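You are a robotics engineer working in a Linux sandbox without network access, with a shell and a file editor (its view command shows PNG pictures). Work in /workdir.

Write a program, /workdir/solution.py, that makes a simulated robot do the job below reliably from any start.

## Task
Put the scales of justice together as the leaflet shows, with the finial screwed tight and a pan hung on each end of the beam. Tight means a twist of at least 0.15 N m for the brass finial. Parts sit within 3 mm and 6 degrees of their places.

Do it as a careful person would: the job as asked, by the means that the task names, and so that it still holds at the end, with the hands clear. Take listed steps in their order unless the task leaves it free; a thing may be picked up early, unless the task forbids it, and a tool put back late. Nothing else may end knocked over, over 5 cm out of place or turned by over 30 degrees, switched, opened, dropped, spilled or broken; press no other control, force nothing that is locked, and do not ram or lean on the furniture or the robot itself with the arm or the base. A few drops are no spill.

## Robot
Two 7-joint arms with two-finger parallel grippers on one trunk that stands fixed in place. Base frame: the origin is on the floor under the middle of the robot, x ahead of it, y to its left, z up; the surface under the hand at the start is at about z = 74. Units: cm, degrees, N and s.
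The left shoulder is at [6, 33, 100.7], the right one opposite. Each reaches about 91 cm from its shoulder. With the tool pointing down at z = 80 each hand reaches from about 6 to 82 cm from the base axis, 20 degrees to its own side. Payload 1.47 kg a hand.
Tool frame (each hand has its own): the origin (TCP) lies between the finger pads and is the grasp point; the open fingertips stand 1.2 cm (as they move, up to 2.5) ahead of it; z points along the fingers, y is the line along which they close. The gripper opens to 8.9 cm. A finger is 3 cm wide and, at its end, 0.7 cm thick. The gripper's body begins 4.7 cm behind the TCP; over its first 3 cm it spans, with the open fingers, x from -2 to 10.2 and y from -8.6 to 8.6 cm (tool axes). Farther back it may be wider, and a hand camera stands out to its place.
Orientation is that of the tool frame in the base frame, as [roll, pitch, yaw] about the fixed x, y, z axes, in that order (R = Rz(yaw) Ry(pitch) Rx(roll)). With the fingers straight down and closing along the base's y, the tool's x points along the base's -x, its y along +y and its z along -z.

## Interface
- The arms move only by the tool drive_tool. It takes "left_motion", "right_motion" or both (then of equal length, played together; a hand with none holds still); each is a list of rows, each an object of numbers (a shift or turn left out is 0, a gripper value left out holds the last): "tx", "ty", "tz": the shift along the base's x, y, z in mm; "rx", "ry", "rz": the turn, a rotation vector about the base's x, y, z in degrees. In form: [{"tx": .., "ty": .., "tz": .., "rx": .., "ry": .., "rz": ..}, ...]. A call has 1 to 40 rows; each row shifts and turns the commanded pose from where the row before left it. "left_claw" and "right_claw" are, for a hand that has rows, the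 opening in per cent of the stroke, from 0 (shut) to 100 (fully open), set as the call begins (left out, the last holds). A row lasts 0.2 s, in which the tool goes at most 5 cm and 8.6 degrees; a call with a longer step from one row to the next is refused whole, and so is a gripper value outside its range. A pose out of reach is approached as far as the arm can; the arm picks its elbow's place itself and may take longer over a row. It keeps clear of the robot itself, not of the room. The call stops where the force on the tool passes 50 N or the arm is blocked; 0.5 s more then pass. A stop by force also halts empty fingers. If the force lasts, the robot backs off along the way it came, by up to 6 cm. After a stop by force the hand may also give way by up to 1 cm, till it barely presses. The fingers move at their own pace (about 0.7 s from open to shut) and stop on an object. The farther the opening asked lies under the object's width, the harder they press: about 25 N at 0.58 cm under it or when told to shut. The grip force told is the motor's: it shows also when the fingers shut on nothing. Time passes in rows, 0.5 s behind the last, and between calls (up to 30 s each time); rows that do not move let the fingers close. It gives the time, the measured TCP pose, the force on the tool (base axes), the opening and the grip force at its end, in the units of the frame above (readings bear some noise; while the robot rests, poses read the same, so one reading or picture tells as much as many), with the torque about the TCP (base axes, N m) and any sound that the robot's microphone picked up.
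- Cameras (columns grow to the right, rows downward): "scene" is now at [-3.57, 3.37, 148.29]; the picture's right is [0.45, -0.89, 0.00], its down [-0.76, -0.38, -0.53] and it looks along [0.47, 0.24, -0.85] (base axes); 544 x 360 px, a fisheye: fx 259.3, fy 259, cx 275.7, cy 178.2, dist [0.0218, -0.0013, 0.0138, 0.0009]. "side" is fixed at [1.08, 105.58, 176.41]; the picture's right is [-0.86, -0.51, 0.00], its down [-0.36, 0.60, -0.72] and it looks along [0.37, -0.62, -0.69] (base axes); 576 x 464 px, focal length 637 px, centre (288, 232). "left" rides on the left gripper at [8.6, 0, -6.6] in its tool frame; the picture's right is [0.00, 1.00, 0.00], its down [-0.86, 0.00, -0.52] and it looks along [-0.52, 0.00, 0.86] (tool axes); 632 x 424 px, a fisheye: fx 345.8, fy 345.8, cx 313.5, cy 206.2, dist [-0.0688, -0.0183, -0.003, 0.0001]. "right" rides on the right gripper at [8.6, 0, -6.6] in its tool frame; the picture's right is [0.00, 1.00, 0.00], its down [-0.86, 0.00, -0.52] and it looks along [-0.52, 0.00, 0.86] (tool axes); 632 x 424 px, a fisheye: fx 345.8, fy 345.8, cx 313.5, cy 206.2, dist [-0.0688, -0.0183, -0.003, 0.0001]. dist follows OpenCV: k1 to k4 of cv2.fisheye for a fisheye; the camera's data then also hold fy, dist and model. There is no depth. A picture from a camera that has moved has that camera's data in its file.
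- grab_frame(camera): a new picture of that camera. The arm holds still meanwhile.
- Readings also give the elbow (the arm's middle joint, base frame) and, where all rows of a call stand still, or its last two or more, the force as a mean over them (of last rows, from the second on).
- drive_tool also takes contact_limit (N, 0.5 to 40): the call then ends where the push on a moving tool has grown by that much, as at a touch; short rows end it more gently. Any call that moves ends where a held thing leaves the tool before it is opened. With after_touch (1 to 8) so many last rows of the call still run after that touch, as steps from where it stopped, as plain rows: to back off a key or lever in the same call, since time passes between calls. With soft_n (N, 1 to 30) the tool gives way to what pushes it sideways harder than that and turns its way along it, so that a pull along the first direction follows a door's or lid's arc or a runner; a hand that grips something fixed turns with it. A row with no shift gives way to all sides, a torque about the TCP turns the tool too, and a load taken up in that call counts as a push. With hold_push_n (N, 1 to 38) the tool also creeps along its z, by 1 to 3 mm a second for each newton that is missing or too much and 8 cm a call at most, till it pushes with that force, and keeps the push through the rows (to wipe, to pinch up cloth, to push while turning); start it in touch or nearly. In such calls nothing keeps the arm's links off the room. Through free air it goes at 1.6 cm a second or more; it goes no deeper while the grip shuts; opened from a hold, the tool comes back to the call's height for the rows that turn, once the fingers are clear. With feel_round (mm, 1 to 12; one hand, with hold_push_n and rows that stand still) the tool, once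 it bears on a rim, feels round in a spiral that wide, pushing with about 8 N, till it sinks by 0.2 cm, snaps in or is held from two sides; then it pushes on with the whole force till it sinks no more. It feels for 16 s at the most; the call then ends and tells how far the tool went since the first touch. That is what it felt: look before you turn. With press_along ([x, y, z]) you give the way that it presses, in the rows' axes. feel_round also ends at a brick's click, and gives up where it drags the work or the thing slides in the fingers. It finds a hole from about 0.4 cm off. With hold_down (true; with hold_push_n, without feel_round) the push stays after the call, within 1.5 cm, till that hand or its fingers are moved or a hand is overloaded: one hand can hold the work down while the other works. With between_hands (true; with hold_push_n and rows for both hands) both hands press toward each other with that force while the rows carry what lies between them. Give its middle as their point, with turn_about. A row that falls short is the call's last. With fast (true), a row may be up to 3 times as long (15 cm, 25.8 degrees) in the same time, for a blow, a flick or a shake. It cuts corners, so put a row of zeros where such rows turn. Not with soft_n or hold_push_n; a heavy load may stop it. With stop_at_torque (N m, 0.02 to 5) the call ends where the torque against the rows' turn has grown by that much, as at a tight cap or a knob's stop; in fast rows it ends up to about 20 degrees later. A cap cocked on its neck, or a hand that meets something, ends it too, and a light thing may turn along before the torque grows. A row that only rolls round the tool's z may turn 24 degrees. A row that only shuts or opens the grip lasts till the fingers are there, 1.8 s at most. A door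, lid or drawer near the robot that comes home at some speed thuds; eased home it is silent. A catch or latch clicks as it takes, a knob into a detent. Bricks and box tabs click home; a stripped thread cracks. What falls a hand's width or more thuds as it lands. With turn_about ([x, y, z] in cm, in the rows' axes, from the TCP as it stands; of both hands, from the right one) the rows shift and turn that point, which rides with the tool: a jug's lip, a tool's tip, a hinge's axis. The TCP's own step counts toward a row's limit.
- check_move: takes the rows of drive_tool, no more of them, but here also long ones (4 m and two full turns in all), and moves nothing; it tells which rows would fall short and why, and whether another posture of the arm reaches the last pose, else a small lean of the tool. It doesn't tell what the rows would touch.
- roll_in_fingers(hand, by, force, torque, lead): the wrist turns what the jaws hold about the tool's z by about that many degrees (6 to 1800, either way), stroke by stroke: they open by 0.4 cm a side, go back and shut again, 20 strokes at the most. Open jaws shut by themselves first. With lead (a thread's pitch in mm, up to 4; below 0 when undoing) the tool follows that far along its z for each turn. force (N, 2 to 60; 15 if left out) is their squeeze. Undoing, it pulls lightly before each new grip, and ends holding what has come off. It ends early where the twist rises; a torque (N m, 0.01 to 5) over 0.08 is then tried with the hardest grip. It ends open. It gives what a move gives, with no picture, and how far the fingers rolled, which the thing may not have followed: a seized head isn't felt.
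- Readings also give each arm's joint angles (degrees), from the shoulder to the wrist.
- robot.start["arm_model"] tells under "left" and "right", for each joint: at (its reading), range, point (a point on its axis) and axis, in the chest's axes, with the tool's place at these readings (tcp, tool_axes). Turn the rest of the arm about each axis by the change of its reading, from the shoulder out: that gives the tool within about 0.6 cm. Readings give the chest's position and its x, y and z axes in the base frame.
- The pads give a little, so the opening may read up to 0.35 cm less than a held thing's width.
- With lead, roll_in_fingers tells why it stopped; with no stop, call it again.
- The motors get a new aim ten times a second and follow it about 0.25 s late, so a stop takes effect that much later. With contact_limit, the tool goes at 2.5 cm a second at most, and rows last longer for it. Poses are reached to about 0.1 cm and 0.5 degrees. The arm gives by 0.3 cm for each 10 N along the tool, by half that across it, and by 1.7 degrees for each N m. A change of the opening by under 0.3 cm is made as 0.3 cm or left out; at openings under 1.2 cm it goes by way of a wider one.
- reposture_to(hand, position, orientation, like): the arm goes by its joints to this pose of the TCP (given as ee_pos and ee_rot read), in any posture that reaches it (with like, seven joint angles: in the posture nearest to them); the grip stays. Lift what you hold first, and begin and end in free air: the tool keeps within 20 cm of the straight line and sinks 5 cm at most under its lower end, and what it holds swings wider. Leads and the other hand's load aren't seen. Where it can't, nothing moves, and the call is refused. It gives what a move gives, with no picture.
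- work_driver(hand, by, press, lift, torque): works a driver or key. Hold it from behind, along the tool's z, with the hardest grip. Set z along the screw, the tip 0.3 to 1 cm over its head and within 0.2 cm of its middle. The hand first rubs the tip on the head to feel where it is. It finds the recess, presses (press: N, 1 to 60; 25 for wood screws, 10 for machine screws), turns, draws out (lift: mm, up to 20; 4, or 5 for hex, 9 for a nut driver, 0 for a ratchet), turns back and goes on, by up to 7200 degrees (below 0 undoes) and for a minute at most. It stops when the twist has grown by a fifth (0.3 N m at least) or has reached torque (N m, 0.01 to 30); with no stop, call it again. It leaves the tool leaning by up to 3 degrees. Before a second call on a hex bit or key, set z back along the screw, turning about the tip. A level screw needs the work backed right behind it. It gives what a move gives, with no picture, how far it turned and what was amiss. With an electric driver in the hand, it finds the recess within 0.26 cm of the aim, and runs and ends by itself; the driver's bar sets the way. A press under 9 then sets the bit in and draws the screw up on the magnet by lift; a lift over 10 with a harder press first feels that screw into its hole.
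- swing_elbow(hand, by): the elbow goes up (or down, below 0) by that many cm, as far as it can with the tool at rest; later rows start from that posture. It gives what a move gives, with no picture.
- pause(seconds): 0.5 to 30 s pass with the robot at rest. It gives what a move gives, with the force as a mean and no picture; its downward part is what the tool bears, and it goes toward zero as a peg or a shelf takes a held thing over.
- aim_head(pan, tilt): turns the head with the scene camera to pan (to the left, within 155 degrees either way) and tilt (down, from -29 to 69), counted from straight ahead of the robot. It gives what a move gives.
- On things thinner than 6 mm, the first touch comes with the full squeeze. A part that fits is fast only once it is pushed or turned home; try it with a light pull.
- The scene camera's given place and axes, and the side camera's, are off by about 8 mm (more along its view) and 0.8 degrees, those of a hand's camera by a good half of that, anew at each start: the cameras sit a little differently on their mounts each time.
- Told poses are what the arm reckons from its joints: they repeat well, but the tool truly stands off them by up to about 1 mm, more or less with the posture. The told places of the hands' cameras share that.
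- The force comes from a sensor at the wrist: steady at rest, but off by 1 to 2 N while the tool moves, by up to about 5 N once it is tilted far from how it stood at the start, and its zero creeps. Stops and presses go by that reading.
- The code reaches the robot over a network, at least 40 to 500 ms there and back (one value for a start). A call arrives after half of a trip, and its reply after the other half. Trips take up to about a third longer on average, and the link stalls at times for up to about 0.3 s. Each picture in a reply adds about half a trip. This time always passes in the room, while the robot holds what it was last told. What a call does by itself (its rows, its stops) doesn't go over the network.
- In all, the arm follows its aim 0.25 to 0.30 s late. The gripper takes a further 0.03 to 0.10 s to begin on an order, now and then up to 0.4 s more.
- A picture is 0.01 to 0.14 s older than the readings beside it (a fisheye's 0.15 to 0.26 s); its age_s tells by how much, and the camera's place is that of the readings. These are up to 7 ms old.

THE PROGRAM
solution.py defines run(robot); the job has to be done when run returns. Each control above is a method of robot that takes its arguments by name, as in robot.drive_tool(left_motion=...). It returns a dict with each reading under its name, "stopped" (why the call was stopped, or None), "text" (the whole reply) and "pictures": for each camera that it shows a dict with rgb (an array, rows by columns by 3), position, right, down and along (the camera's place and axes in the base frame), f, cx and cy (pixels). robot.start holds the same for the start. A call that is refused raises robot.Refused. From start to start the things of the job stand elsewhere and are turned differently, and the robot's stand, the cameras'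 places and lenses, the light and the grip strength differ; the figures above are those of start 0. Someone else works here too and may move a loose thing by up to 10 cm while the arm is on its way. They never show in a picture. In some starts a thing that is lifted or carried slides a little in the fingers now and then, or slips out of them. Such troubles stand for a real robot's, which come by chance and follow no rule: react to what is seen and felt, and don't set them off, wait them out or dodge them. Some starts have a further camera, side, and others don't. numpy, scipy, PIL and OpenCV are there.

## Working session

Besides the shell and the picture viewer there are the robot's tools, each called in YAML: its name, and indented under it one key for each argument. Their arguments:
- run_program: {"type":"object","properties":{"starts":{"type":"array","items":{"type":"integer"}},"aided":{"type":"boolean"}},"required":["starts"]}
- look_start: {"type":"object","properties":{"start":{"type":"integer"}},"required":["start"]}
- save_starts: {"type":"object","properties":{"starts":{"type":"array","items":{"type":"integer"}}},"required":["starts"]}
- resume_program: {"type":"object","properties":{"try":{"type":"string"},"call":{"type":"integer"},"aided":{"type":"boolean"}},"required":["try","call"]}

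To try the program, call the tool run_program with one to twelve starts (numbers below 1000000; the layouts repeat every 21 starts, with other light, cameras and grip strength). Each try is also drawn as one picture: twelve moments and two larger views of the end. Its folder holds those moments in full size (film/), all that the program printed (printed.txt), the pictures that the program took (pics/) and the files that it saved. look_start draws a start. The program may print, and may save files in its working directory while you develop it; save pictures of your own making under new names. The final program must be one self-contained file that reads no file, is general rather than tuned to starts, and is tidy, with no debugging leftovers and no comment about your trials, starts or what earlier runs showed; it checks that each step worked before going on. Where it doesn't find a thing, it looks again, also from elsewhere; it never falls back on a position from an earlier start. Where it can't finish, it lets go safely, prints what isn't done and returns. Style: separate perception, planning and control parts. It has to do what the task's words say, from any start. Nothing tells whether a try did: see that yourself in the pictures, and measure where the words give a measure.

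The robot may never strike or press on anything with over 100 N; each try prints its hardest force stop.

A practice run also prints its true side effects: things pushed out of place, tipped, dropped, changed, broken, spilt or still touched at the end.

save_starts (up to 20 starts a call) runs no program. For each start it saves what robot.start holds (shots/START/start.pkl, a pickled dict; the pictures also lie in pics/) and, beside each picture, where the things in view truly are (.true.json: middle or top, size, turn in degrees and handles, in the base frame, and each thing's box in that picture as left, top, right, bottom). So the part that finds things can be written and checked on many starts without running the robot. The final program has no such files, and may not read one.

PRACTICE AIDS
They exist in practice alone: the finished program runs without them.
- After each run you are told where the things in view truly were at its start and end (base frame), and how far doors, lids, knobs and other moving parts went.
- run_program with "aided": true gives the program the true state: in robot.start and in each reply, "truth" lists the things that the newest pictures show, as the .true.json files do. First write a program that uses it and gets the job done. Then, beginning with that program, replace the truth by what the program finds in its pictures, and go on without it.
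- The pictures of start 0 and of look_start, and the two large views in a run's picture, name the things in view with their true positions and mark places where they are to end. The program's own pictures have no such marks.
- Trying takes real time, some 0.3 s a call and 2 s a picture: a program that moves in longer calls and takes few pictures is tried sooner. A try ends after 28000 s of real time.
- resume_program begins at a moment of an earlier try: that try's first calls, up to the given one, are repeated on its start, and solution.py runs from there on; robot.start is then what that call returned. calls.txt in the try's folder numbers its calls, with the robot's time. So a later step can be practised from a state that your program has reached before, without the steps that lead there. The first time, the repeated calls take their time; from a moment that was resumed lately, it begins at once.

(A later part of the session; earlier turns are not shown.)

run_program:
  starts: [39,35,33,46,47,48,49,50,51,52,53,54]
  aided: true

```text
start 39: the program ran to its end; ended at 772 s after 275 calls; force stops 0; side effects: none; picture: runs/025_start39/film.png
truly, at the start (base frame, cm): marble plinth middle [68.5, 5.4, 82.2], turned -9.0 degrees; reeded column middle [67.9, 33.0, 79.5], turned 103.0 degrees; balance beam middle [75.1, -11.7, 75.2], turned 108.0 degrees; hanging pan middle [73.2, 22.6, 78.3], turned -8.0 degrees; hanging pan middle [61.0, -25.1, 78.3], turned 92.0 degrees; brass finial middle [53.2, 13.0, 75.2], turned 128.0 degrees
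truly, at the end (base frame, cm): marble plinth middle [68.5, 5.4, 82.2], turned -9.0 degrees; reeded column middle [68.5, 5.5, 82.5], turned 96.0 degrees; balance beam middle [68.5, 5.5, 89.2], turned 170.0 degrees; hanging pan middle [76.9, 4.0, 85.8], turned -8.0 degrees; hanging pan middle [60.1, 6.9, 85.8], turned 170.0 degrees; brass finial middle [68.5, 5.4, 90.9], turned 175.0 degrees
pan DROP | The scales are put together.
VERDICT OK [0.17 1.  ]

start 35: the program ran to its end; ended at 1192 s after 449 calls; force stops 0; side effects: none; picture: runs/025_start35/film.png
truly, at the start (base frame, cm): marble plinth middle [53.5, 11.9, 82.2], turned 136.0 degrees; reeded column middle [72.9, 25.7, 79.5], turned -65.0 degrees; balance beam middle [53.7, -18.7, 75.2], turned 141.0 degrees; hanging pan middle [75.6, 8.9, 78.3], turned 81.0 degrees; hanging pan middle [68.8, -1.0, 78.3], turned 113.0 degrees; brass finial middle [62.8, 24.1, 75.2], turned 156.0 degrees
truly, at the end (base frame, cm): marble plinth middle [53.5, 11.9, 82.2], turned 136.0 degrees; reeded column middle [53.4, 11.8, 82.5], turned -85.0 degrees; balance beam middle [53.4, 11.9, 89.2], turned 135.0 degrees; hanging pan middle [47.4, 17.8, 85.8], turned 135.0 degrees; hanging pan middle [59.5, 5.9, 85.8], turned 135.0 degrees; brass finial middle [53.5, 11.9, 90.9], turned 7.0 degrees
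column DROP | left hand stayed 0.7 cm and 0 degrees short (stopped in row 4 (left hand): force on tool changed by as much as was asked; commanded pose now lies on row's line, as far along as tool got) | left hand stayed 0.7 cm and 0 degrees short (stopped in row 3 (left hand): force on tool changed by as much as was asked; commanded pose now lies on row's line, as far along as tool got) | left hand stayed 0.7 cm and 0 degrees short (stopped in row 5 (left hand): force on tool changed by as much as was asked; commanded pose now lies on row's line, as far along as tool got) | left hand stayed 0.7 cm and 0 degrees short (stopped in row 4 (left hand): force on tool changed by as much as was asked; commanded pose now lies on row's line, as far along as tool got) | left hand stayed 0.6 cm and 0 degrees short (stopped in row 4 (left hand): force on tool changed by as much as was asked; commanded pose now lies on row's line, as far along as tool got) | column did not come down on table | column DROP | fingers closed to 1.0 cm where beam should be | finial DROP | finial DROP | The scales are put together.
VERDICT OK [0.15 1.  ]

start 33: the program ran to its end; ended at 916 s after 329 calls; force stops 0; side effects: none; picture: runs/025_start33/film.png
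truly, at the start (base frame, cm): marble plinth middle [67.3, 26.1, 82.2], turned 8.0 degrees; reeded column middle [56.6, 9.3, 79.5], turned -103.0 degrees; balance beam middle [70.1, 12.4, 75.2], turned -7.0 degrees; hanging pan middle [70.5, 51.1, 78.3], turned 138.0 degrees; hanging pan middle [62.2, -8.1, 78.3], turned 46.0 degrees; brass finial middle [47.1, 18.1, 75.2], turned 80.0 degrees
truly, at the end (base frame, cm): marble plinth middle [67.3, 26.1, 82.2], turned 8.0 degrees; reeded column middle [67.3, 26.2, 82.5], turned -105.0 degrees; balance beam middle [67.3, 26.1, 89.2], turned 6.0 degrees; hanging pan middle [75.7, 27.0, 85.8], turned -174.0 degrees; hanging pan middle [58.9, 25.3, 85.8], turned 6.0 degrees; brass finial middle [67.3, 26.1, 90.9], turned 111.0 degrees
finial DROP | fingers closed to 0.0 cm where pan should be | pan DROP | pan and its seat have shifted against each other | reposture_to was refused: it found no way there; nothing moved | The scales are put together.
VERDICT FAIL [0.38 2.  ]

start 46: the program ran to its end; ended at 645 s after 236 calls; force stops 0; side effects: none; picture: runs/025_start46/film.png
truly, at the start (base frame, cm): marble plinth middle [66.0, 13.1, 82.2], turned -96.0 degrees; reeded column middle [71.7, 30.9, 79.5], turned -142.0 degrees; balance beam middle [61.3, -6.2, 75.2], turned 104.0 degrees; hanging pan middle [72.3, 40.7, 78.3], turned 85.0 degrees; hanging pan middle [48.2, 18.5, 78.3], turned -33.0 degrees; brass finial middle [61.7, 53.0, 75.2], turned -1.0 degrees
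truly, at the end (base frame, cm): marble plinth middle [66.0, 13.1, 82.2], turned -96.0 degrees; reeded column middle [66.1, 13.1, 82.5], turned -88.0 degrees; balance beam middle [66.0, 13.0, 89.2], turned -97.0 degrees; hanging pan middle [67.0, 21.5, 85.8], turned 83.0 degrees; hanging pan middle [65.0, 4.7, 85.8], turned -97.0 degrees; brass finial middle [66.0, 13.1, 90.9], turned 81.0 degrees
finial is not where it was | pan DROP | The scales are put together.
VERDICT OK [0.12 1.  ]

start 47: the program ran to its end; ended at 878 s after 312 calls; force stops 0; side effects: none; picture: runs/025_start47/film.png
truly, at the start (base frame, cm): marble plinth middle [76.4, 19.8, 82.2], turned 98.0 degrees; reeded column middle [70.9, 7.6, 79.5], turned 5.0 degrees; balance beam middle [66.6, -5.0, 75.2], turned 168.0 degrees; hanging pan middle [59.0, 33.8, 78.3], turned -142.0 degrees; hanging pan middle [66.1, -25.1, 78.3], turned -56.0 degrees; brass finial middle [53.4, 25.1, 75.2], turned 134.0 degrees
truly, at the end (base frame, cm): marble plinth middle [74.7, 30.6, 82.2], turned 98.0 degrees; reeded column middle [74.8, 30.5, 82.5], turned 14.0 degrees; balance beam middle [74.7, 30.5, 89.2], turned 98.0 degrees; hanging pan middle [75.8, 22.1, 85.8], turned -82.0 degrees; hanging pan middle [73.6, 39.0, 85.8], turned -82.0 degrees; brass finial middle [74.7, 30.6, 90.9], turned -136.0 degrees
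plinth is not where it was | beam DROP | beam DROP | pan DROP | pan DROP | The scales are put together.
VERDICT OK [0.14 0.  ]

start 48: the program ran to its end; ended at 3451 s after 1548 calls; force stops 0; side effects: sj finial on the floor; picture: runs/025_start48/film.png
truly, at the start (base frame, cm): marble plinth middle [65.4, 21.3, 82.2], turned 159.0 degrees; reeded column middle [46.3, 24.5, 79.5], turned 150.0 degrees; balance beam middle [71.2, -4.0, 75.2], turned 85.0 degrees; hanging pan middle [57.0, 37.1, 78.3], turned -1.0 degrees; hanging pan middle [61.5, -3.2, 78.3], turned -38.0 degrees; brass finial middle [79.7, 13.8, 75.2], turned 76.0 degrees
truly, at the end (base frame, cm): marble plinth middle [65.4, 21.3, 82.2], turned 159.0 degrees; reeded column middle [65.4, 21.3, 82.5], turned 77.0 degrees; balance beam middle [65.4, 21.3, 89.2], turned 158.0 degrees; hanging pan middle [55.7, 47.9, 78.3], turned 42.0 degrees; hanging pan middle [61.5, -3.2, 78.3], turned -38.0 degrees; brass finial middle [-12.0, -43.7, 1.9], turned 98.0 degrees
column DROP | column DROP | column DROP | column DROP | finial DROP | finial DROP | not found: finial | not found: finial | not found: finial | not found: finial | not found: finial | not found: finial | not found: finial | not found: finial | not found: finial | not found: finial | not found: finial | not found: finial | not found: finial | not found: finial | not found: finial | not found: finial | not found: finial | not found: finial | not found: finial | not found: finial | not found: finial | Not done: finial, tightening, pan, pan, inspection
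VERDICT FAIL [134.67  63.  ]

start 49: the program ran to its end; ended at 554 s after 204 calls; force stops 0; side effects: none; picture: runs/025_start49/film.png
truly, at the start (base frame, cm): marble plinth middle [70.0, 1.7, 82.2], turned 91.0 degrees; reeded column middle [76.5, 22.6, 79.5], turned -10.0 degrees; balance beam middle [44.3, 5.9, 75.2], turned -154.0 degrees; hanging pan middle [54.1, 31.8, 78.3], turned -88.0 degrees; hanging pan middle [47.4, -10.6, 78.3], turned -79.0 degrees; brass finial middle [68.2, 37.8, 75.2], turned 127.0 degrees
truly, at the end (base frame, cm): marble plinth middle [66.9, 1.7, 82.2], turned 91.0 degrees; reeded column middle [66.9, 1.8, 82.5], turned -11.0 degrees; balance beam middle [66.9, 1.7, 89.2], turned 91.0 degrees; hanging pan middle [66.8, 10.2, 85.8], turned -89.0 degrees; hanging pan middle [67.0, -6.7, 85.8], turned -89.0 degrees; brass finial middle [66.9, 1.7, 90.9], turned -39.0 degrees
The scales are put together.
VERDICT OK [0.11 0.  ]

start 50: the program ran to its end; ended at 614 s after 183 calls; force stops 0; side effects: none; picture: runs/025_start50/film.png
truly, at the start (base frame, cm): marble plinth middle [59.8, 11.3, 82.2], turned -63.0 degrees; reeded column middle [80.1, 11.6, 79.5], turned -24.0 degrees; balance beam middle [69.2, -11.7, 75.2], turned -145.0 degrees; hanging pan middle [78.1, 28.7, 78.3], turned 44.0 degrees; hanging pan middle [62.3, -29.7, 78.3], turned -35.0 degrees; brass finial middle [61.3, 42.0, 75.2], turned 83.0 degrees
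truly, at the end (base frame, cm): marble plinth middle [59.8, 11.4, 82.2], turned -63.0 degrees; reeded column middle [59.8, 11.4, 82.5], turned -77.0 degrees; balance beam middle [59.8, 11.4, 89.2], turned -63.0 degrees; hanging pan middle [55.9, 18.9, 85.8], turned 117.0 degrees; hanging pan middle [63.6, 3.9, 85.8], turned -63.0 degrees; brass finial middle [59.8, 11.4, 90.9], turned 118.0 degrees
The scales are put together.
VERDICT OK [0.09 0.  ]

start 51: the program ran to its end; ended at 569 s after 204 calls; force stops 0; side effects: none; picture: runs/025_start51/film.png
truly, at the start (base frame, cm): marble plinth middle [56.6, 5.9, 82.2], turned -1.0 degrees; reeded column middle [55.9, 17.3, 79.5], turned 136.0 degrees; balance beam middle [69.5, -7.7, 75.2], turned -81.0 degrees; hanging pan middle [48.5, 30.1, 78.3], turned 147.0 degrees; hanging pan middle [58.3, -15.9, 78.3], turned 143.0 degrees; brass finial middle [39.8, 24.6, 75.2], turned 14.0 degrees
truly, at the end (base frame, cm): marble plinth middle [56.6, 5.9, 82.2], turned -1.0 degrees; reeded column middle [56.6, 5.9, 82.5], turned 134.0 degrees; balance beam middle [56.6, 5.9, 89.2], turned -1.0 degrees; hanging pan middle [65.1, 5.7, 85.8], turned -1.0 degrees; hanging pan middle [48.2, 6.1, 85.8], turned 179.0 degrees; brass finial middle [56.6, 5.9, 90.9], turned 96.0 degrees
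The scales are put together.
VERDICT OK [0.11 0.  ]

start 52: the program ran to its end; ended at 512 s after 179 calls; force stops 0; side effects: none; picture: runs/025_start52/film.png
truly, at the start (base frame, cm): marble plinth middle [66.7, 11.3, 82.2], turned 93.0 degrees; reeded column middle [61.9, -13.9, 79.5], turned -134.0 degrees; balance beam middle [73.3, -11.7, 75.2], turned -101.0 degrees; hanging pan middle [66.6, 37.2, 78.3], turned -84.0 degrees; hanging pan middle [60.0, -23.4, 78.3], turned -54.0 degrees; brass finial middle [61.6, 23.7, 75.2], turned 106.0 degrees
truly, at the end (base frame, cm): marble plinth middle [66.7, 11.3, 82.2], turned 93.0 degrees; reeded column middle [66.7, 11.2, 82.5], turned 159.0 degrees; balance beam middle [66.7, 11.2, 89.2], turned -87.0 degrees; hanging pan middle [66.2, 19.8, 85.8], turned -88.0 degrees; hanging pan middle [67.2, 2.8, 85.8], turned -88.0 degrees; brass finial middle [66.7, 11.3, 90.9], turned -131.0 degrees
The scales are put together.
VERDICT OK [0.1 1. ]

start 53: the program ran to its end; ended at 625 s after 232 calls; force stops 0; side effects: none; picture: runs/025_start53/film.png
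truly, at the start (base frame, cm): marble plinth middle [64.3, 18.4, 82.2], turned 158.0 degrees; reeded column middle [43.7, 28.6, 79.5], turned 103.0 degrees; balance beam middle [63.5, -17.8, 75.2], turned -148.0 degrees; hanging pan middle [73.5, 30.8, 78.3], turned 97.0 degrees; hanging pan middle [79.2, 4.1, 78.3], turned -95.0 degrees; brass finial middle [73.1, 42.7, 75.2], turned 90.0 degrees
truly, at the end (base frame, cm): marble plinth middle [64.3, 18.4, 82.2], turned 158.0 degrees; reeded column middle [64.3, 18.5, 82.5], turned 86.0 degrees; balance beam middle [64.3, 18.5, 89.2], turned 158.0 degrees; hanging pan middle [56.5, 21.6, 85.8], turned 159.0 degrees; hanging pan middle [72.2, 15.3, 85.8], turned -22.0 degrees; brass finial middle [64.3, 18.4, 90.9], turned 89.0 degrees
The scales are put together.
VERDICT OK [0.1 1. ]

start 54: the program ran to its end; ended at 919 s after 368 calls; force stops 0; side effects: none; picture: runs/025_start54/film.png
truly, at the start (base frame, cm): marble plinth middle [67.3, 26.1, 82.2], turned 8.0 degrees; reeded column middle [56.6, 9.2, 79.5], turned -103.0 degrees; balance beam middle [70.1, 12.4, 75.2], turned -7.0 degrees; hanging pan middle [70.5, 51.1, 78.3], turned 138.0 degrees; hanging pan middle [62.2, -8.1, 78.3], turned 46.0 degrees; brass finial middle [47.2, 18.1, 75.2], turned 80.0 degrees
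truly, at the end (base frame, cm): marble plinth middle [67.3, 26.1, 82.2], turned 8.0 degrees; reeded column middle [67.4, 26.1, 82.5], turned -105.0 degrees; balance beam middle [67.4, 26.1, 89.2], turned 8.0 degrees; hanging pan middle [58.9, 24.9, 85.8], turned 9.0 degrees; hanging pan middle [75.8, 27.2, 85.8], turned 8.0 degrees; brass finial middle [67.3, 26.1, 90.9], turned -77.0 degrees
beam DROP | fingers closed to 0.0 cm where beam should be | finial DROP | finial DROP | finial DROP | finial DROP | The scales are put together.
VERDICT OK [0.12 1.  ]
```

```bash
cd /workdir; ls; ls runs | tail -20; wc -l src/*.py; cat show.sh
```

```text
__pycache__
base.py
build.sh
dev.py
ed.py
exp1.py
exp2.py
exp3.py
exp4.py
exp5.py
fit1.py
fit2.py
fitdev.py
kin.py
layouts.pkl
log.py
mock.py
mont.py
pans.py
pics
rect.py
runs
shots
show.sh
solution.py
src
start0
t.py
t2.py
t3.py
v
xlib.py
024_start38
024_start39
024_start40
024_start41
024_start42
024_start43
024_start44
024_start45
025_start33
025_start35
025_start39
025_start46
025_start47
025_start48
025_start49
025_start50
025_start51
025_start52
025_start53
025_start54
   108 src/a_geometry.py
   238 src/b_shapes.py
   270 src/c_vision.py
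   472 src/d_scene.py
    91 src/e_kinematics.py
   139 src/f_grasps.py
   347 src/g_planner.py
   102 src/h_control.py
   580 src/i_job.py
  2347 total
#!/bin/bash
# usage: show.sh run from to [width]
sed -n "$2,$3p" runs/$1/out.txt | grep -v "^  view" | sed -e "s/'\(left\|right\)_motion'/\1/; s/\(left\|right\) joints allow[^|]*|\?//; s/; the commanded pose [^|]*//; s/'contact_limit'/cl/; s/'\(left\|right\)_claw'/claw/; s/, / /g; s/ T-\?[0-9.]* w/ w/" | cut -c1-${4:-200}
```

```bash
cd /workdir; cat src/i_job.py
```

```text
# ---------------------------------------------------------------------------
# Control: getting about and looking, with one hand at a time
# ---------------------------------------------------------------------------

PARKS = {"left": hand_down((44, 52, 108)), "right": hand_down((44, -52, 108))}
LOOKOUTS = [
    {"left": [((58, 40, 103), 0, 35), ((58, 24, 103), 90, 15), ((58, 32, 103), -90, 15)],
     "right": [((58, -8, 103), 0, 35), ((58, -6, 103), -70, 12), ((58, -6, 103), 110, 15)]},
    {"left": [((44, 48, 104), 20, 15), ((64, 50, 103), 60, 25), ((62, 16, 103), 0, 30), ((42, 16, 104), -60, 10)],
     "right": [((44, -26, 104), -20, 15), ((64, -28, 103), -60, 25), ((64, 2, 103), 50, 25), ((42, -2, 104), 60, 10)]},
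]
FEELER = 3.0             # N, the touch that ends a careful move


class Worker:
    def __init__(self, robot):
        self.hands, self.planner, self.scene = Hands(robot), Planner(robot.start), Scene()
        self.hand = None         # the working hand; the other one is parked
        self.grasp = None        # how it holds a part, as last measured
        self.way_back = []       # the poses by which it came into a tight place

    @property
    def tool(self):
        return self.hands.tool(self.hand)

    def space(self, *without):
        things = [thing for thing in self.scene.parts + [self.scene.leaflet] if thing and thing not in without]
        return Space(things, self.scene.calibration.table)

    def route(self, goal):
        held = self.scene.held
        load = apply(inv(self.grasp.tool), SHAPES[held.kind].cloud) if held else np.zeros((0, 3))
        return self.planner.route(self.hand, self.hands.joints(self.hand), self.tool, goal,
                                  self.hands.opening(self.hand), load, self.space())

    def plain_posture(self, tool):
        return self.planner.arms[self.hand].postures(tool[None])[0][0]

    def back_off(self):
        while self.way_back:
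            self.hands.straight(self.hand, self.way_back.pop(), 1.0)

    def park(self, routed=True):
        """Take the hand aside and bring its arm into its plainest posture. With no route, it feels its way up first."""
        self.back_off()
        park = PARKS[self.hand]
        if routed and (path := self.route(park)) is not None:
            self.hands.follow(self.hand, path)
        elif ways := list(self.planner.ways_up(self.hand, self.tool, park[2, 3] - self.tool[2, 3])):
            path = max(ways, key=lambda way: self.space().hand_gap(way[1:], self.hands.opening(self.hand)).min())
            self.hands.follow(self.hand, path, 0.5, contact_limit=2 * FEELER)
        if self.tool[2, 3] < park[2, 3] - 4:
            path = self.route(shift(*5 * unit((park - self.tool)[:3, 3] * (1, 1, 0))) @ self.tool)
            if path is not None:
                self.hands.follow(self.hand, path)
            raise Trouble(f"the {self.hand} hand could not rise high enough for its arm to swing freely")
        self.hands.reposture(self.hand, park, self.plain_posture(park))

    def use(self, hand, opening):
        """Work with this hand from now on; an arm that has wound itself up is straightened."""
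        self.back_off()
        if self.hand and (self.hand != hand or np.abs(self.plain_posture(self.tool) - self.hands.joints(hand)).max() > 45):
            self.park()
        self.hand = hand
        if abs(self.hands.opening(hand) - opening) > 0.3:
            self.hands.open(hand, opening)

    def way_to(self, goal):
        """A clear path to a pose, or None. The hand is parked first if no path leads there from where it is."""
        self.back_off()
        path = self.route(goal)
        if path is None:
            self.park()
            path = self.route(goal)
        return path

    def travel(self, goal):
        path = self.way_to(goal)
        if path is None:
            raise Blocked(f"there is no clear way for the {self.hand} hand")
        self.arrive(self.hands.follow(self.hand, path), goal)

    def creep(self, goal, step=0.5):
        """A straight move that ends at a touch."""
        self.arrive(self.hands.straight(self.hand, goal, step, contact_limit=2 * FEELER), goal)

    def arrive(self, stopped, goal):
        self.check_hold()
        distance, angle = apart(self.tool, goal)
        if distance > 0.5 or angle > 3:
            raise Trouble(f"the {self.hand} hand stayed {distance:.1f} cm and {angle:.0f} degrees short ({stopped})")

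    def check_hold(self):
        held = self.scene.held
        if held and self.hands.opening(self.hand) < max(self.grasp.width - 0.7, 0.15):
            self.scene.forget(held)
            raise Surprise(f"the {held.kind} has left the fingers")

    def view(self):
        picture = self.hands.picture(self.hand)
        return View(self.hand, picture, self.scene.calibration, self.tool, self.hands.opening(self.hand))

    def look(self):
        """Take a picture and bring the scene and the grasp up to date."""
        view, held = self.view(), self.scene.held
        self.check_hold()
        if held:
            held.pose = self.tool @ inv(self.grasp.tool)
            self.scene.locate_held(view)
            self.grasp = self.grasp._replace(tool=inv(held.pose) @ self.tool)
        self.scene.update(view)
        return view

    def look_at_plinth(self):
        view = self.look()
        if not self.scene.locate_plinth([view]):
            raise Surprise("the plinth is not where it was")
        return view

    def tour(self, lookouts):
        """Pictures from those of these places that the hands can get to."""
        views = []
        for hand in sorted(lookouts, key=lambda hand: hand != self.hand):
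            for lookout in lookouts[hand]:
                self.use(hand, FULL_OPENING)
                path = self.way_to(hand_down(*lookout))
                if path is not None:
                    self.hands.follow(hand, path)
                    views.append(self.view())
        return views

    def round_plinth(self):
        """Lookouts from which the plinth is seen closely and from several sides."""
        middle = self.scene.plinth.middle
        hand = HANDS[int(middle[1] < 0)]
        places = [(middle + apply(turn(Z, azimuth), (-14, 0, 18)), azimuth, 30) for azimuth in (-80, -20, 40, 100, 160)]
        costs = self.planner.arms[hand].postures(np.array([hand_down(*place) for place in places]))[1]
        return {hand: [place for place, cost in zip(places, costs) if np.isfinite(cost)][:4]}

    def look_round_plinth(self):
        views = self.tour(self.round_plinth())
        if not views or not self.scene.locate_plinth(views):
            raise Surprise("the plinth is not where it was")
        return views


# ---------------------------------------------------------------------------
# Control: taking, leaving and mounting parts
# ---------------------------------------------------------------------------

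CAUGHT = {"column": 1.0, "beam": 0.45, "finial": 0.45, "pan": 0.75}   # a part that catches stays higher over its seat
SPIRALS = {"column": 4, "beam": 1.5, "finial": 4, "pan": 4}           # mm; a caught beam is round the stud already
TIGHT = 0.15             # N m
TWIST = 0.24             # N m, well over tight and well under what turns the plinth on the table
THREAD_LEAD = 0.8        # mm


class Handler(Worker):
    def __init__(self, robot):
        super().__init__(robot)
        self.intent = None       # the hand and the tool pose that the present plan depends on

    def pick(self, thing, move):
        opening = move.grasp.width + PLAY
        self.intent = move.hand, move.tool
        self.use(move.hand, opening)
        self.travel(move.tool @ shift(z=-HOVER))
        if not self.scene.locate(thing, [self.look()]):
            raise Surprise(f"the {thing.kind} is not where it was")
        grasp = renewed(move.grasp, move.tool, thing)
        _, tool = nearest_hold(thing.kind, [table_site(thing.pose)], grasp, move.tool)
        distance, angle = apart(tool, move.tool)
        if distance > 1 or angle > 8 or not fitting(SHAPES[thing.kind].cloud, [grasp]):
            raise Surprise(f"the {thing.kind} has moved")
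        if self.space(thing).hand_gap(line(tool @ shift(z=-HOVER), tool), opening).min() < 0:
            raise Trouble(f"the {thing.kind} has to be taken another way")
        self.hands.straight(self.hand, tool @ shift(z=1 - HOVER))
        self.way_back = [tool @ shift(z=-HOVER)]
        self.creep(tool)
        self.hands.open(self.hand, 0)
        width = self.hands.opening(self.hand)
        if abs(width - grasp.width + 0.05) > 0.35:
            self.let_go(opening)
            self.scene.forget(thing)
            self.look()
            raise Trouble(f"the fingers closed to {width:.1f} cm where the {thing.kind} should be")
        self.scene.parts.remove(thing)
        self.scene.held, self.grasp, self.way_back = thing, grasp, []

    def let_go(self, opening):
        self.hands.open(self.hand, opening)
        self.way_back = [self.planner.retreat(self.hand, self.tool)]
        self.back_off()

    def lower(self, goal, beyond=0.7):
        """Go down till the held part bears; gives how far it then is over its goal."""
        self.hands.straight(self.hand, shift(z=-beyond) @ goal, 0.25, contact_limit=FEELER)
        self.check_hold()
        return self.tool[2, 3] - goal[2, 3]

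    def head_for(self, sites):
        """Carry the held part to where the way into the easiest of these sites begins; gives it and the tool's goal."""
        kind = self.scene.held.kind
        placing = self.planner.placing(self.hand, kind, self.grasp, sites, self.space())
        if placing is None:
            raise Trouble(f"the {kind} cannot be brought there as it is held")
        site, goal = placing
        self.intent = self.hand, goal
        self.travel(shift(*site.way[0]) @ goal)
        return site, goal

    def leave(self, site):
        """Let the held part go at a site on the table, and see how it has come to rest."""
        thing, self.scene.held = self.scene.held, None
        thing.pose, thing.perched = site.rest, False
        self.scene.parts.append(thing)
        self.let_go(self.grasp.width + PLAY)
        if not self.scene.locate(thing, [self.look()]):
            self.scene.forget(thing)

    def put_down(self, site):
        kind = self.scene.held.kind
        _, goal = self.head_for([site])
        self.look()
        if not self.space().admits(kind, site, 1.0):
            raise Surprise(f"the place for the {kind} is no longer free")
        _, goal = nearest_hold(kind, [site], self.grasp, goal)
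        self.creep(shift(z=1.5) @ goal)
        if self.lower(goal, 0.5 if site.rest is site.pose else 0) > 0.7:
            raise Trouble(f"the {kind} did not come down on the table")
        self.leave(site)

    def drag(self, site):
        """Slide the held part over the table; the heavy plinth is lifted just clear of it."""
        held = self.scene.held
        _, goal = nearest_hold(held.kind, [site], self.grasp, site.pose @ inv(held.pose) @ self.tool)
        raised = shift(z=1.4 if held.kind == "plinth" else 0.05)
        self.hands.follow(self.hand, raised @ np.array([self.tool, goal]), 0.8)
        self.hands.straight(self.hand, goal)
        self.leave(site)

    def line_up(self, site, goal, stations):
        """Bring the held part along these stations of its way, steering by sight; gives the seat and the tool's goal."""
        held = self.scene.held
        for count, (here, there) in enumerate(zip(stations, stations[1:] + stations[-1:] * 3), 1):
            self.look_at_plinth()
            if held.fit < GOOD_FIT:
                raise Trouble(f"the {held.kind} is not seen in the fingers as it should be")
            before, (seat, goal) = goal, nearest_hold(held.kind, seats(self.scene.plinth, held.kind), self.grasp, goal)
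            distance, angle = apart(before, goal)
            if distance > 1.5 or angle > 15:
                raise Surprise(f"the {held.kind} and its seat have shifted against each other")
            if distance > 0.3 or angle > 3:
                self.creep(shift(*here) @ goal)
            if here is not there:
                self.way_back.append(shift(*here) @ goal)
            self.creep(shift(*there) @ goal)
            if count >= len(stations) and distance < 0.08:
                break
        return site._replace(pose=seat.pose), goal

    def insert(self, goal):
        """Slide the held part home, feeling for the hole where it catches; tells whether it got there."""
        kind, over = self.scene.held.kind, self.lower(goal)
        for _ in range(4):
            if over < CAUGHT[kind]:
                break
            self.hands.feel(self.hand, SPIRALS[kind])
            self.check_hold()
            before, over = over, self.tool[2, 3] - goal[2, 3]
            if before - over < 0.15:
                break
        return -0.55 < over < CAUGHT[kind]

    def mount(self, sites):
        kind = self.scene.held.kind
        site, goal = self.head_for(sites)
        stations = list(site.way)
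        for _ in range(3):
            site, goal = self.line_up(site, goal, stations)
            self.way_back.append(self.tool)
            if self.insert(goal):
                self.scene.held = None
                self.scene.mounted.append((kind, inv(self.scene.plinth.pose) @ site.pose))
                return self.let_go(self.grasp.width + PLAY)
            print(f"the {kind} did not go home")
            self.hands.straight(self.hand, self.way_back.pop(), 1.0)
            stations = stations[-1:]
        raise Trouble(f"the {kind} would not go to its seat")

    def grip_finial(self):
        """Set a hand upright round the finial's drum."""
        self.intent = self.planner.upright_hand(finial_grip(self.scene.plinth.pose), self.space())
        if self.intent is None:
            raise Trouble("no hand can stand upright over the finial")
        hand, tool = self.intent
        self.use(hand, 2 * FINIAL_RADIUS + PLAY)
        self.travel(shift(z=3) @ tool)
        self.look_at_plinth()
        grip = finial_grip(self.scene.plinth.pose)
        if np.linalg.norm(grip - tool[:3, 3]) > 1:
            raise Surprise("the finial is not where it was")
        tool = pose(tool[:3, :3], grip)
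        self.hands.straight(hand, shift(z=2.8) @ tool)
        self.way_back = [shift(z=3) @ tool]
        self.creep(tool)

    def screw_finial(self):
        """Roll the finial down its thread till it is hard to turn; tells whether it then bears the twist."""
        self.grip_finial()
        try:
            stiff = any(self.hands.screw(self.hand, 1800, TWIST, THREAD_LEAD) for _ in range(4))
            return stiff and self.hands.bears_twist(self.hand, 1.2 * TIGHT)
        finally:
            self.let_go(2 * FINIAL_RADIUS + PLAY)

    def loosen_finial(self):
        self.grip_finial()
        try:
            self.hands.screw(self.hand, -540, 2 * TWIST, -THREAD_LEAD)
        finally:
            self.let_go(2 * FINIAL_RADIUS + PLAY)


# ---------------------------------------------------------------------------
# Control: the job, step by step
# ---------------------------------------------------------------------------

FINIAL = 2               # its place among the mounted parts
PATIENCE = 24            # tries at one step
IN_PLACE = (0.3, 4.5)    # cm and degrees; the angle leaves room for an error in measuring it


def in_place(deviation):
    """Whether a part that is seen so far from its seat counts as mounted."""
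    return deviation is not None and (np.array(apart(deviation, np.eye(4))) < IN_PLACE).all()


class Job(Handler):
    def __init__(self, robot):
        super().__init__(robot)
        self.tight = self.inspected = False
        self.setbacks = 0        # since the held part was taken
        self.approved = None     # where the plinth stood when it was last found workable

    def undone(self):
        steps = list(PARTS[1 + len(self.scene.mounted):])
        if not self.tight:
            steps.insert(len(steps) - steps.count("pan"), "tightening")
        return (*steps, "inspection") if not self.inspected else ()

    def start(self):
        for self.hand in HANDS:
            self.park(routed=False)

    def free_seats(self, kind, *without):
        plinth = self.scene.plinth
        if not plinth or kind != self.undone()[0]:
            return []
        return [site for site in seats(plinth, kind) if self.space(plinth, *without).admits(kind, site, 0.8)]

    def survey(self):
        """Look the table over, from more and more places while something is missing."""
        scene, views = self.scene, []
        for lookouts in LOOKOUTS:
            views += self.tour(lookouts)
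            scene.survey(views)
            if not scene.missing and all(part.fit > SURE_FIT for part in scene.parts if part.kind in scene.fallen):
                return
        if scene.plinth:
            views += self.tour(self.round_plinth())
            kind = self.undone()[0]
            sites = seats(scene.plinth, kind) if kind in PARTS else []
            scene.search(views, [(kind, site.pose) for site in sites])
            for part in scene.others():
                if part.kind == kind and part.perched:
                    self.take_as_mounted(part, sites)
        if scene.missing:
            raise Trouble("not found: " + ", ".join(scene.missing))

    def take_as_mounted(self, part, sites):
        """A part that has fallen right onto its seat stays there."""
        for site in sites:
            if any(in_place(inv(site.pose) @ T) for T in part.pose @ symmetries(part.kind)):
                self.scene.parts.remove(part)
                self.scene.mounted.append((part.kind, inv(self.scene.plinth.pose) @ site.pose))
                return

    def measure(self, index):
        """How far a mounted part is from its seat, seen from here and, if it seems off, from other sides."""
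        deviation = self.scene.deviation(index, [self.look_at_plinth()])
        return deviation if in_place(deviation) else self.scene.deviation(index, self.look_round_plinth())

    def check_seat(self, index, deviation):
        """Make sure that a part is in its place; one that is not will be taken off and mounted anew."""
        kind, offset = self.scene.mounted[index]
        if not in_place(deviation):
            del self.scene.mounted[index]
            self.scene.fallen.add(kind)
            if deviation is not None:
                self.scene.parts.append(Thing(kind, self.scene.plinth.pose @ offset @ deviation, perched=True))
            raise Surprise(f"the {kind} is not seen in its place")
        distance, angle = apart(deviation, np.eye(4))
        print(f"the {kind} sits {10 * distance:.1f} mm and {angle:.1f} degrees from its place")

    def carry_out(self, thing, move):
        self.setbacks = 0
        self.pick(thing, move)
        self.way_back = self.way_off_seat()
        self.deliver(move.site)

    def way_off_seat(self):
        """The poses by which the held part comes free, if it was taken where it is threaded on its seat."""
        held = self.scene.held
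        sites = [site for site in self.free_seats(held.kind) if apart(site.pose, held.pose)[0] < site.way[-1][2] + 0.3
                 and np.linalg.norm((site.pose - held.pose)[:2, 3]) < 1.5]
        placing = self.planner.placing(self.hand, held.kind, self.grasp, sites, self.space())
        return [shift(*offset) @ self.tool for offset in placing[0].way] if placing else []

    def deliver(self, site):
        if site.rest is None:
            self.mount(self.free_seats(self.scene.held.kind))
            index = len(self.scene.mounted) - 1
            self.check_seat(index, self.measure(index))
        elif site.way:
            self.put_down(site)
        else:
            self.tight &= self.scene.held.kind != "plinth"       # the plinth is held by the finial, which may turn
            self.drag(site)

    def slide_plinth(self, suits=lambda plinth: True):
        """The shortest slide of the plinth to where it suits and the rest of the job is easy, or None."""
        if self.undone()[0] == "tightening":     # the loose finial covers all that the plinth could be held by
            return None
        plinth, bare = self.scene.plinth, self.space(*self.scene.parts)
        return self.planner.drag(plinth, self.space(plinth),
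                                 lambda moved: suits(moved) and self.planner.workable(moved, bare, 3.5))

    def prepare(self):
        """A thing that should be moved before the next step, and the move, or None.

        That is the plinth if it is out of easy reach, or a part that the growing scales would shield."""
        plinth, bare = self.scene.plinth, self.space(*self.scene.parts)
        if self.approved is None or apart(self.approved, plinth.pose)[0] > 1:
            move = None if self.planner.workable(plinth, bare, 6) else self.slide_plinth()
            if move:
                return plinth, move
            self.approved = plinth.pose
        for kind, model in list(stages(plinth))[1:]:
            for thing in self.scene.parts:
                if thing.kind == kind and not self.planner.takeable(thing, bare.plus(model)):
                    move = self.planner.choose(thing, [], self.space(thing))
                    if move:
                        return thing, move
        return None

    def way_to_seat(self, thing, *without):
        """The first move that brings a part to a seat, if these other things were gone, or None."""
        sites = self.free_seats(thing.kind, thing, *without)
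        return self.planner.choose(thing, sites, self.space(thing, *without)) if sites else None

    def fetch(self, kind):
        """A part of this kind and the first move that brings it to its seat, else something that makes room for it."""
        things = [thing for thing in self.scene.parts if thing.kind == kind]
        options = [(thing, move) for thing in things if (move := self.way_to_seat(thing))]
        if options:
            return min(options, key=lambda option: option[1].cost)
        for thing in things:
            for other, move in self.ways_to_make_room(thing):
                if move:
                    return other, move
        raise Trouble(f"the {kind} is out of reach")

    def draw_near(self, thing, space):
        return self.planner.drag(thing, space, lambda moved: self.planner.takeable(moved, space, 2.5))

    def ways_to_make_room(self, thing):
        """Draw a part nearer, clear away what keeps it from its seat, or move the plinth."""
        plinth, planner = self.scene.plinth, self.planner
        takeable = planner.takeable(thing, self.space(thing))
        if not takeable:
            yield thing, self.draw_near(thing, self.space(thing))
        centre = (plinth if takeable else thing).middle
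        loose = sorted(self.scene.others(thing, plinth), key=lambda other: np.linalg.norm(other.middle - centre))
        for gone in (loose[:count + 1] for count in range(len(loose))):
            if self.way_to_seat(thing, *gone) or not takeable and self.draw_near(thing, self.space(thing, *gone)):
                for other in reversed(gone):
                    yield other, planner.choose(other, [], self.space(other))
                break
        rest = self.space(thing, plinth)
        if takeable:
            if not planner.workable(plinth, self.space(*self.scene.parts), 3.5):
                yield plinth, self.slide_plinth()
            yield thing, self.draw_near(thing, self.space(thing))
        elif planner.takeable(thing, rest, 4):
            yield plinth, self.slide_plinth(lambda moved: planner.takeable(thing, rest.plus(moved), 4))
        elif drag := self.draw_near(thing, rest):
            yield plinth, self.slide_plinth(lambda moved: planner.slides_freely(thing, drag, rest.plus(moved)))

    def go_on_holding(self, to_seat):
        """Find a new way for the part that is still in the hand."""
        held = self.scene.held
        self.back_off()
        sites = self.free_seats(held.kind) if to_seat and not self.scene.missing else []
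        move = self.planner.choose(held, sites, self.space(), (self.hand, self.grasp))
        if move is None:
            return self.drop_off()
        self.deliver(move.site)

    def drop_off(self):
        """Set the held part down on the freest spot, however it may come to rest."""
        spot, = self.space().free_spots([MIDDLE])
        self.travel(hand_down(spot + 20 * Z))
        self.hands.straight(self.hand, hand_down(spot + 3 * Z), 0.4, contact_limit=FEELER)
        self.scene.forget(self.scene.held)
        self.let_go(self.grasp.width + PLAY)

    def tighten(self):
        """Screw the finial home. If it turns stiff while it is still high, it is undone for a new try."""
        stiff = self.screw_finial()
        self.scene.mounted[FINIAL] = "finial", shift(z=FINIAL_SEAT)
        if not in_place(self.measure(FINIAL)):
            self.scene.mounted[FINIAL] = "finial", shift(z=THREAD_TOP)
            if stiff:
                self.loosen_finial()
            if self.measure(FINIAL) is None and len(self.scene.mounted) == FINIAL + 1:
                self.check_seat(FINIAL, None)
            raise Trouble("the finial has not gone down its thread")
        if not stiff:
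            raise Trouble("the finial is not tight")
        print(f"the finial is home and bears a twist of over {TIGHT} N m")
        self.tight = True

    def inspect(self):
        views = self.look_round_plinth()
        for index in (FINIAL + 1, FINIAL + 2):
            self.check_seat(index, self.scene.deviation(index, views))
        self.inspected = True

    def step(self):
        if self.scene.held:
            self.go_on_holding(self.setbacks < 3)
        elif self.scene.missing:
            self.survey()
        elif self.undone()[0] == "inspection":
            self.inspect()
        elif job := self.prepare():
            self.carry_out(*job)
        elif self.undone()[0] == "tightening":
            self.tighten()
        else:
            self.carry_out(*self.fetch(self.undone()[0]))

    def attempt(self, action, *arguments):
        self.intent = None
        try:
            action(*arguments)
        except (Trouble, ValueError, cv2.error) as trouble:
            print(trouble)
            self.setbacks += 1
            if self.intent and not isinstance(trouble, Surprise):
                self.planner.shunned.append((*self.intent, np.inf if isinstance(trouble, Blocked) else SHUN))

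    def work(self):
        self.attempt(self.start)
        tries = Counter()
        while self.undone() and tries[self.undone()] < PATIENCE:
            if not tries[self.undone()]:
                self.planner.shunned.clear()
            tries[self.undone()] += 1
            self.attempt(self.step)
        for _ in range(3):
            if self.scene.held:
                self.attempt(self.go_on_holding, False)
        self.attempt(self.park)
        print("Not done: " + ", ".join(self.undone()) if self.undone() else "The scales are put together.")


def run(robot):
    Job(robot).work()
```

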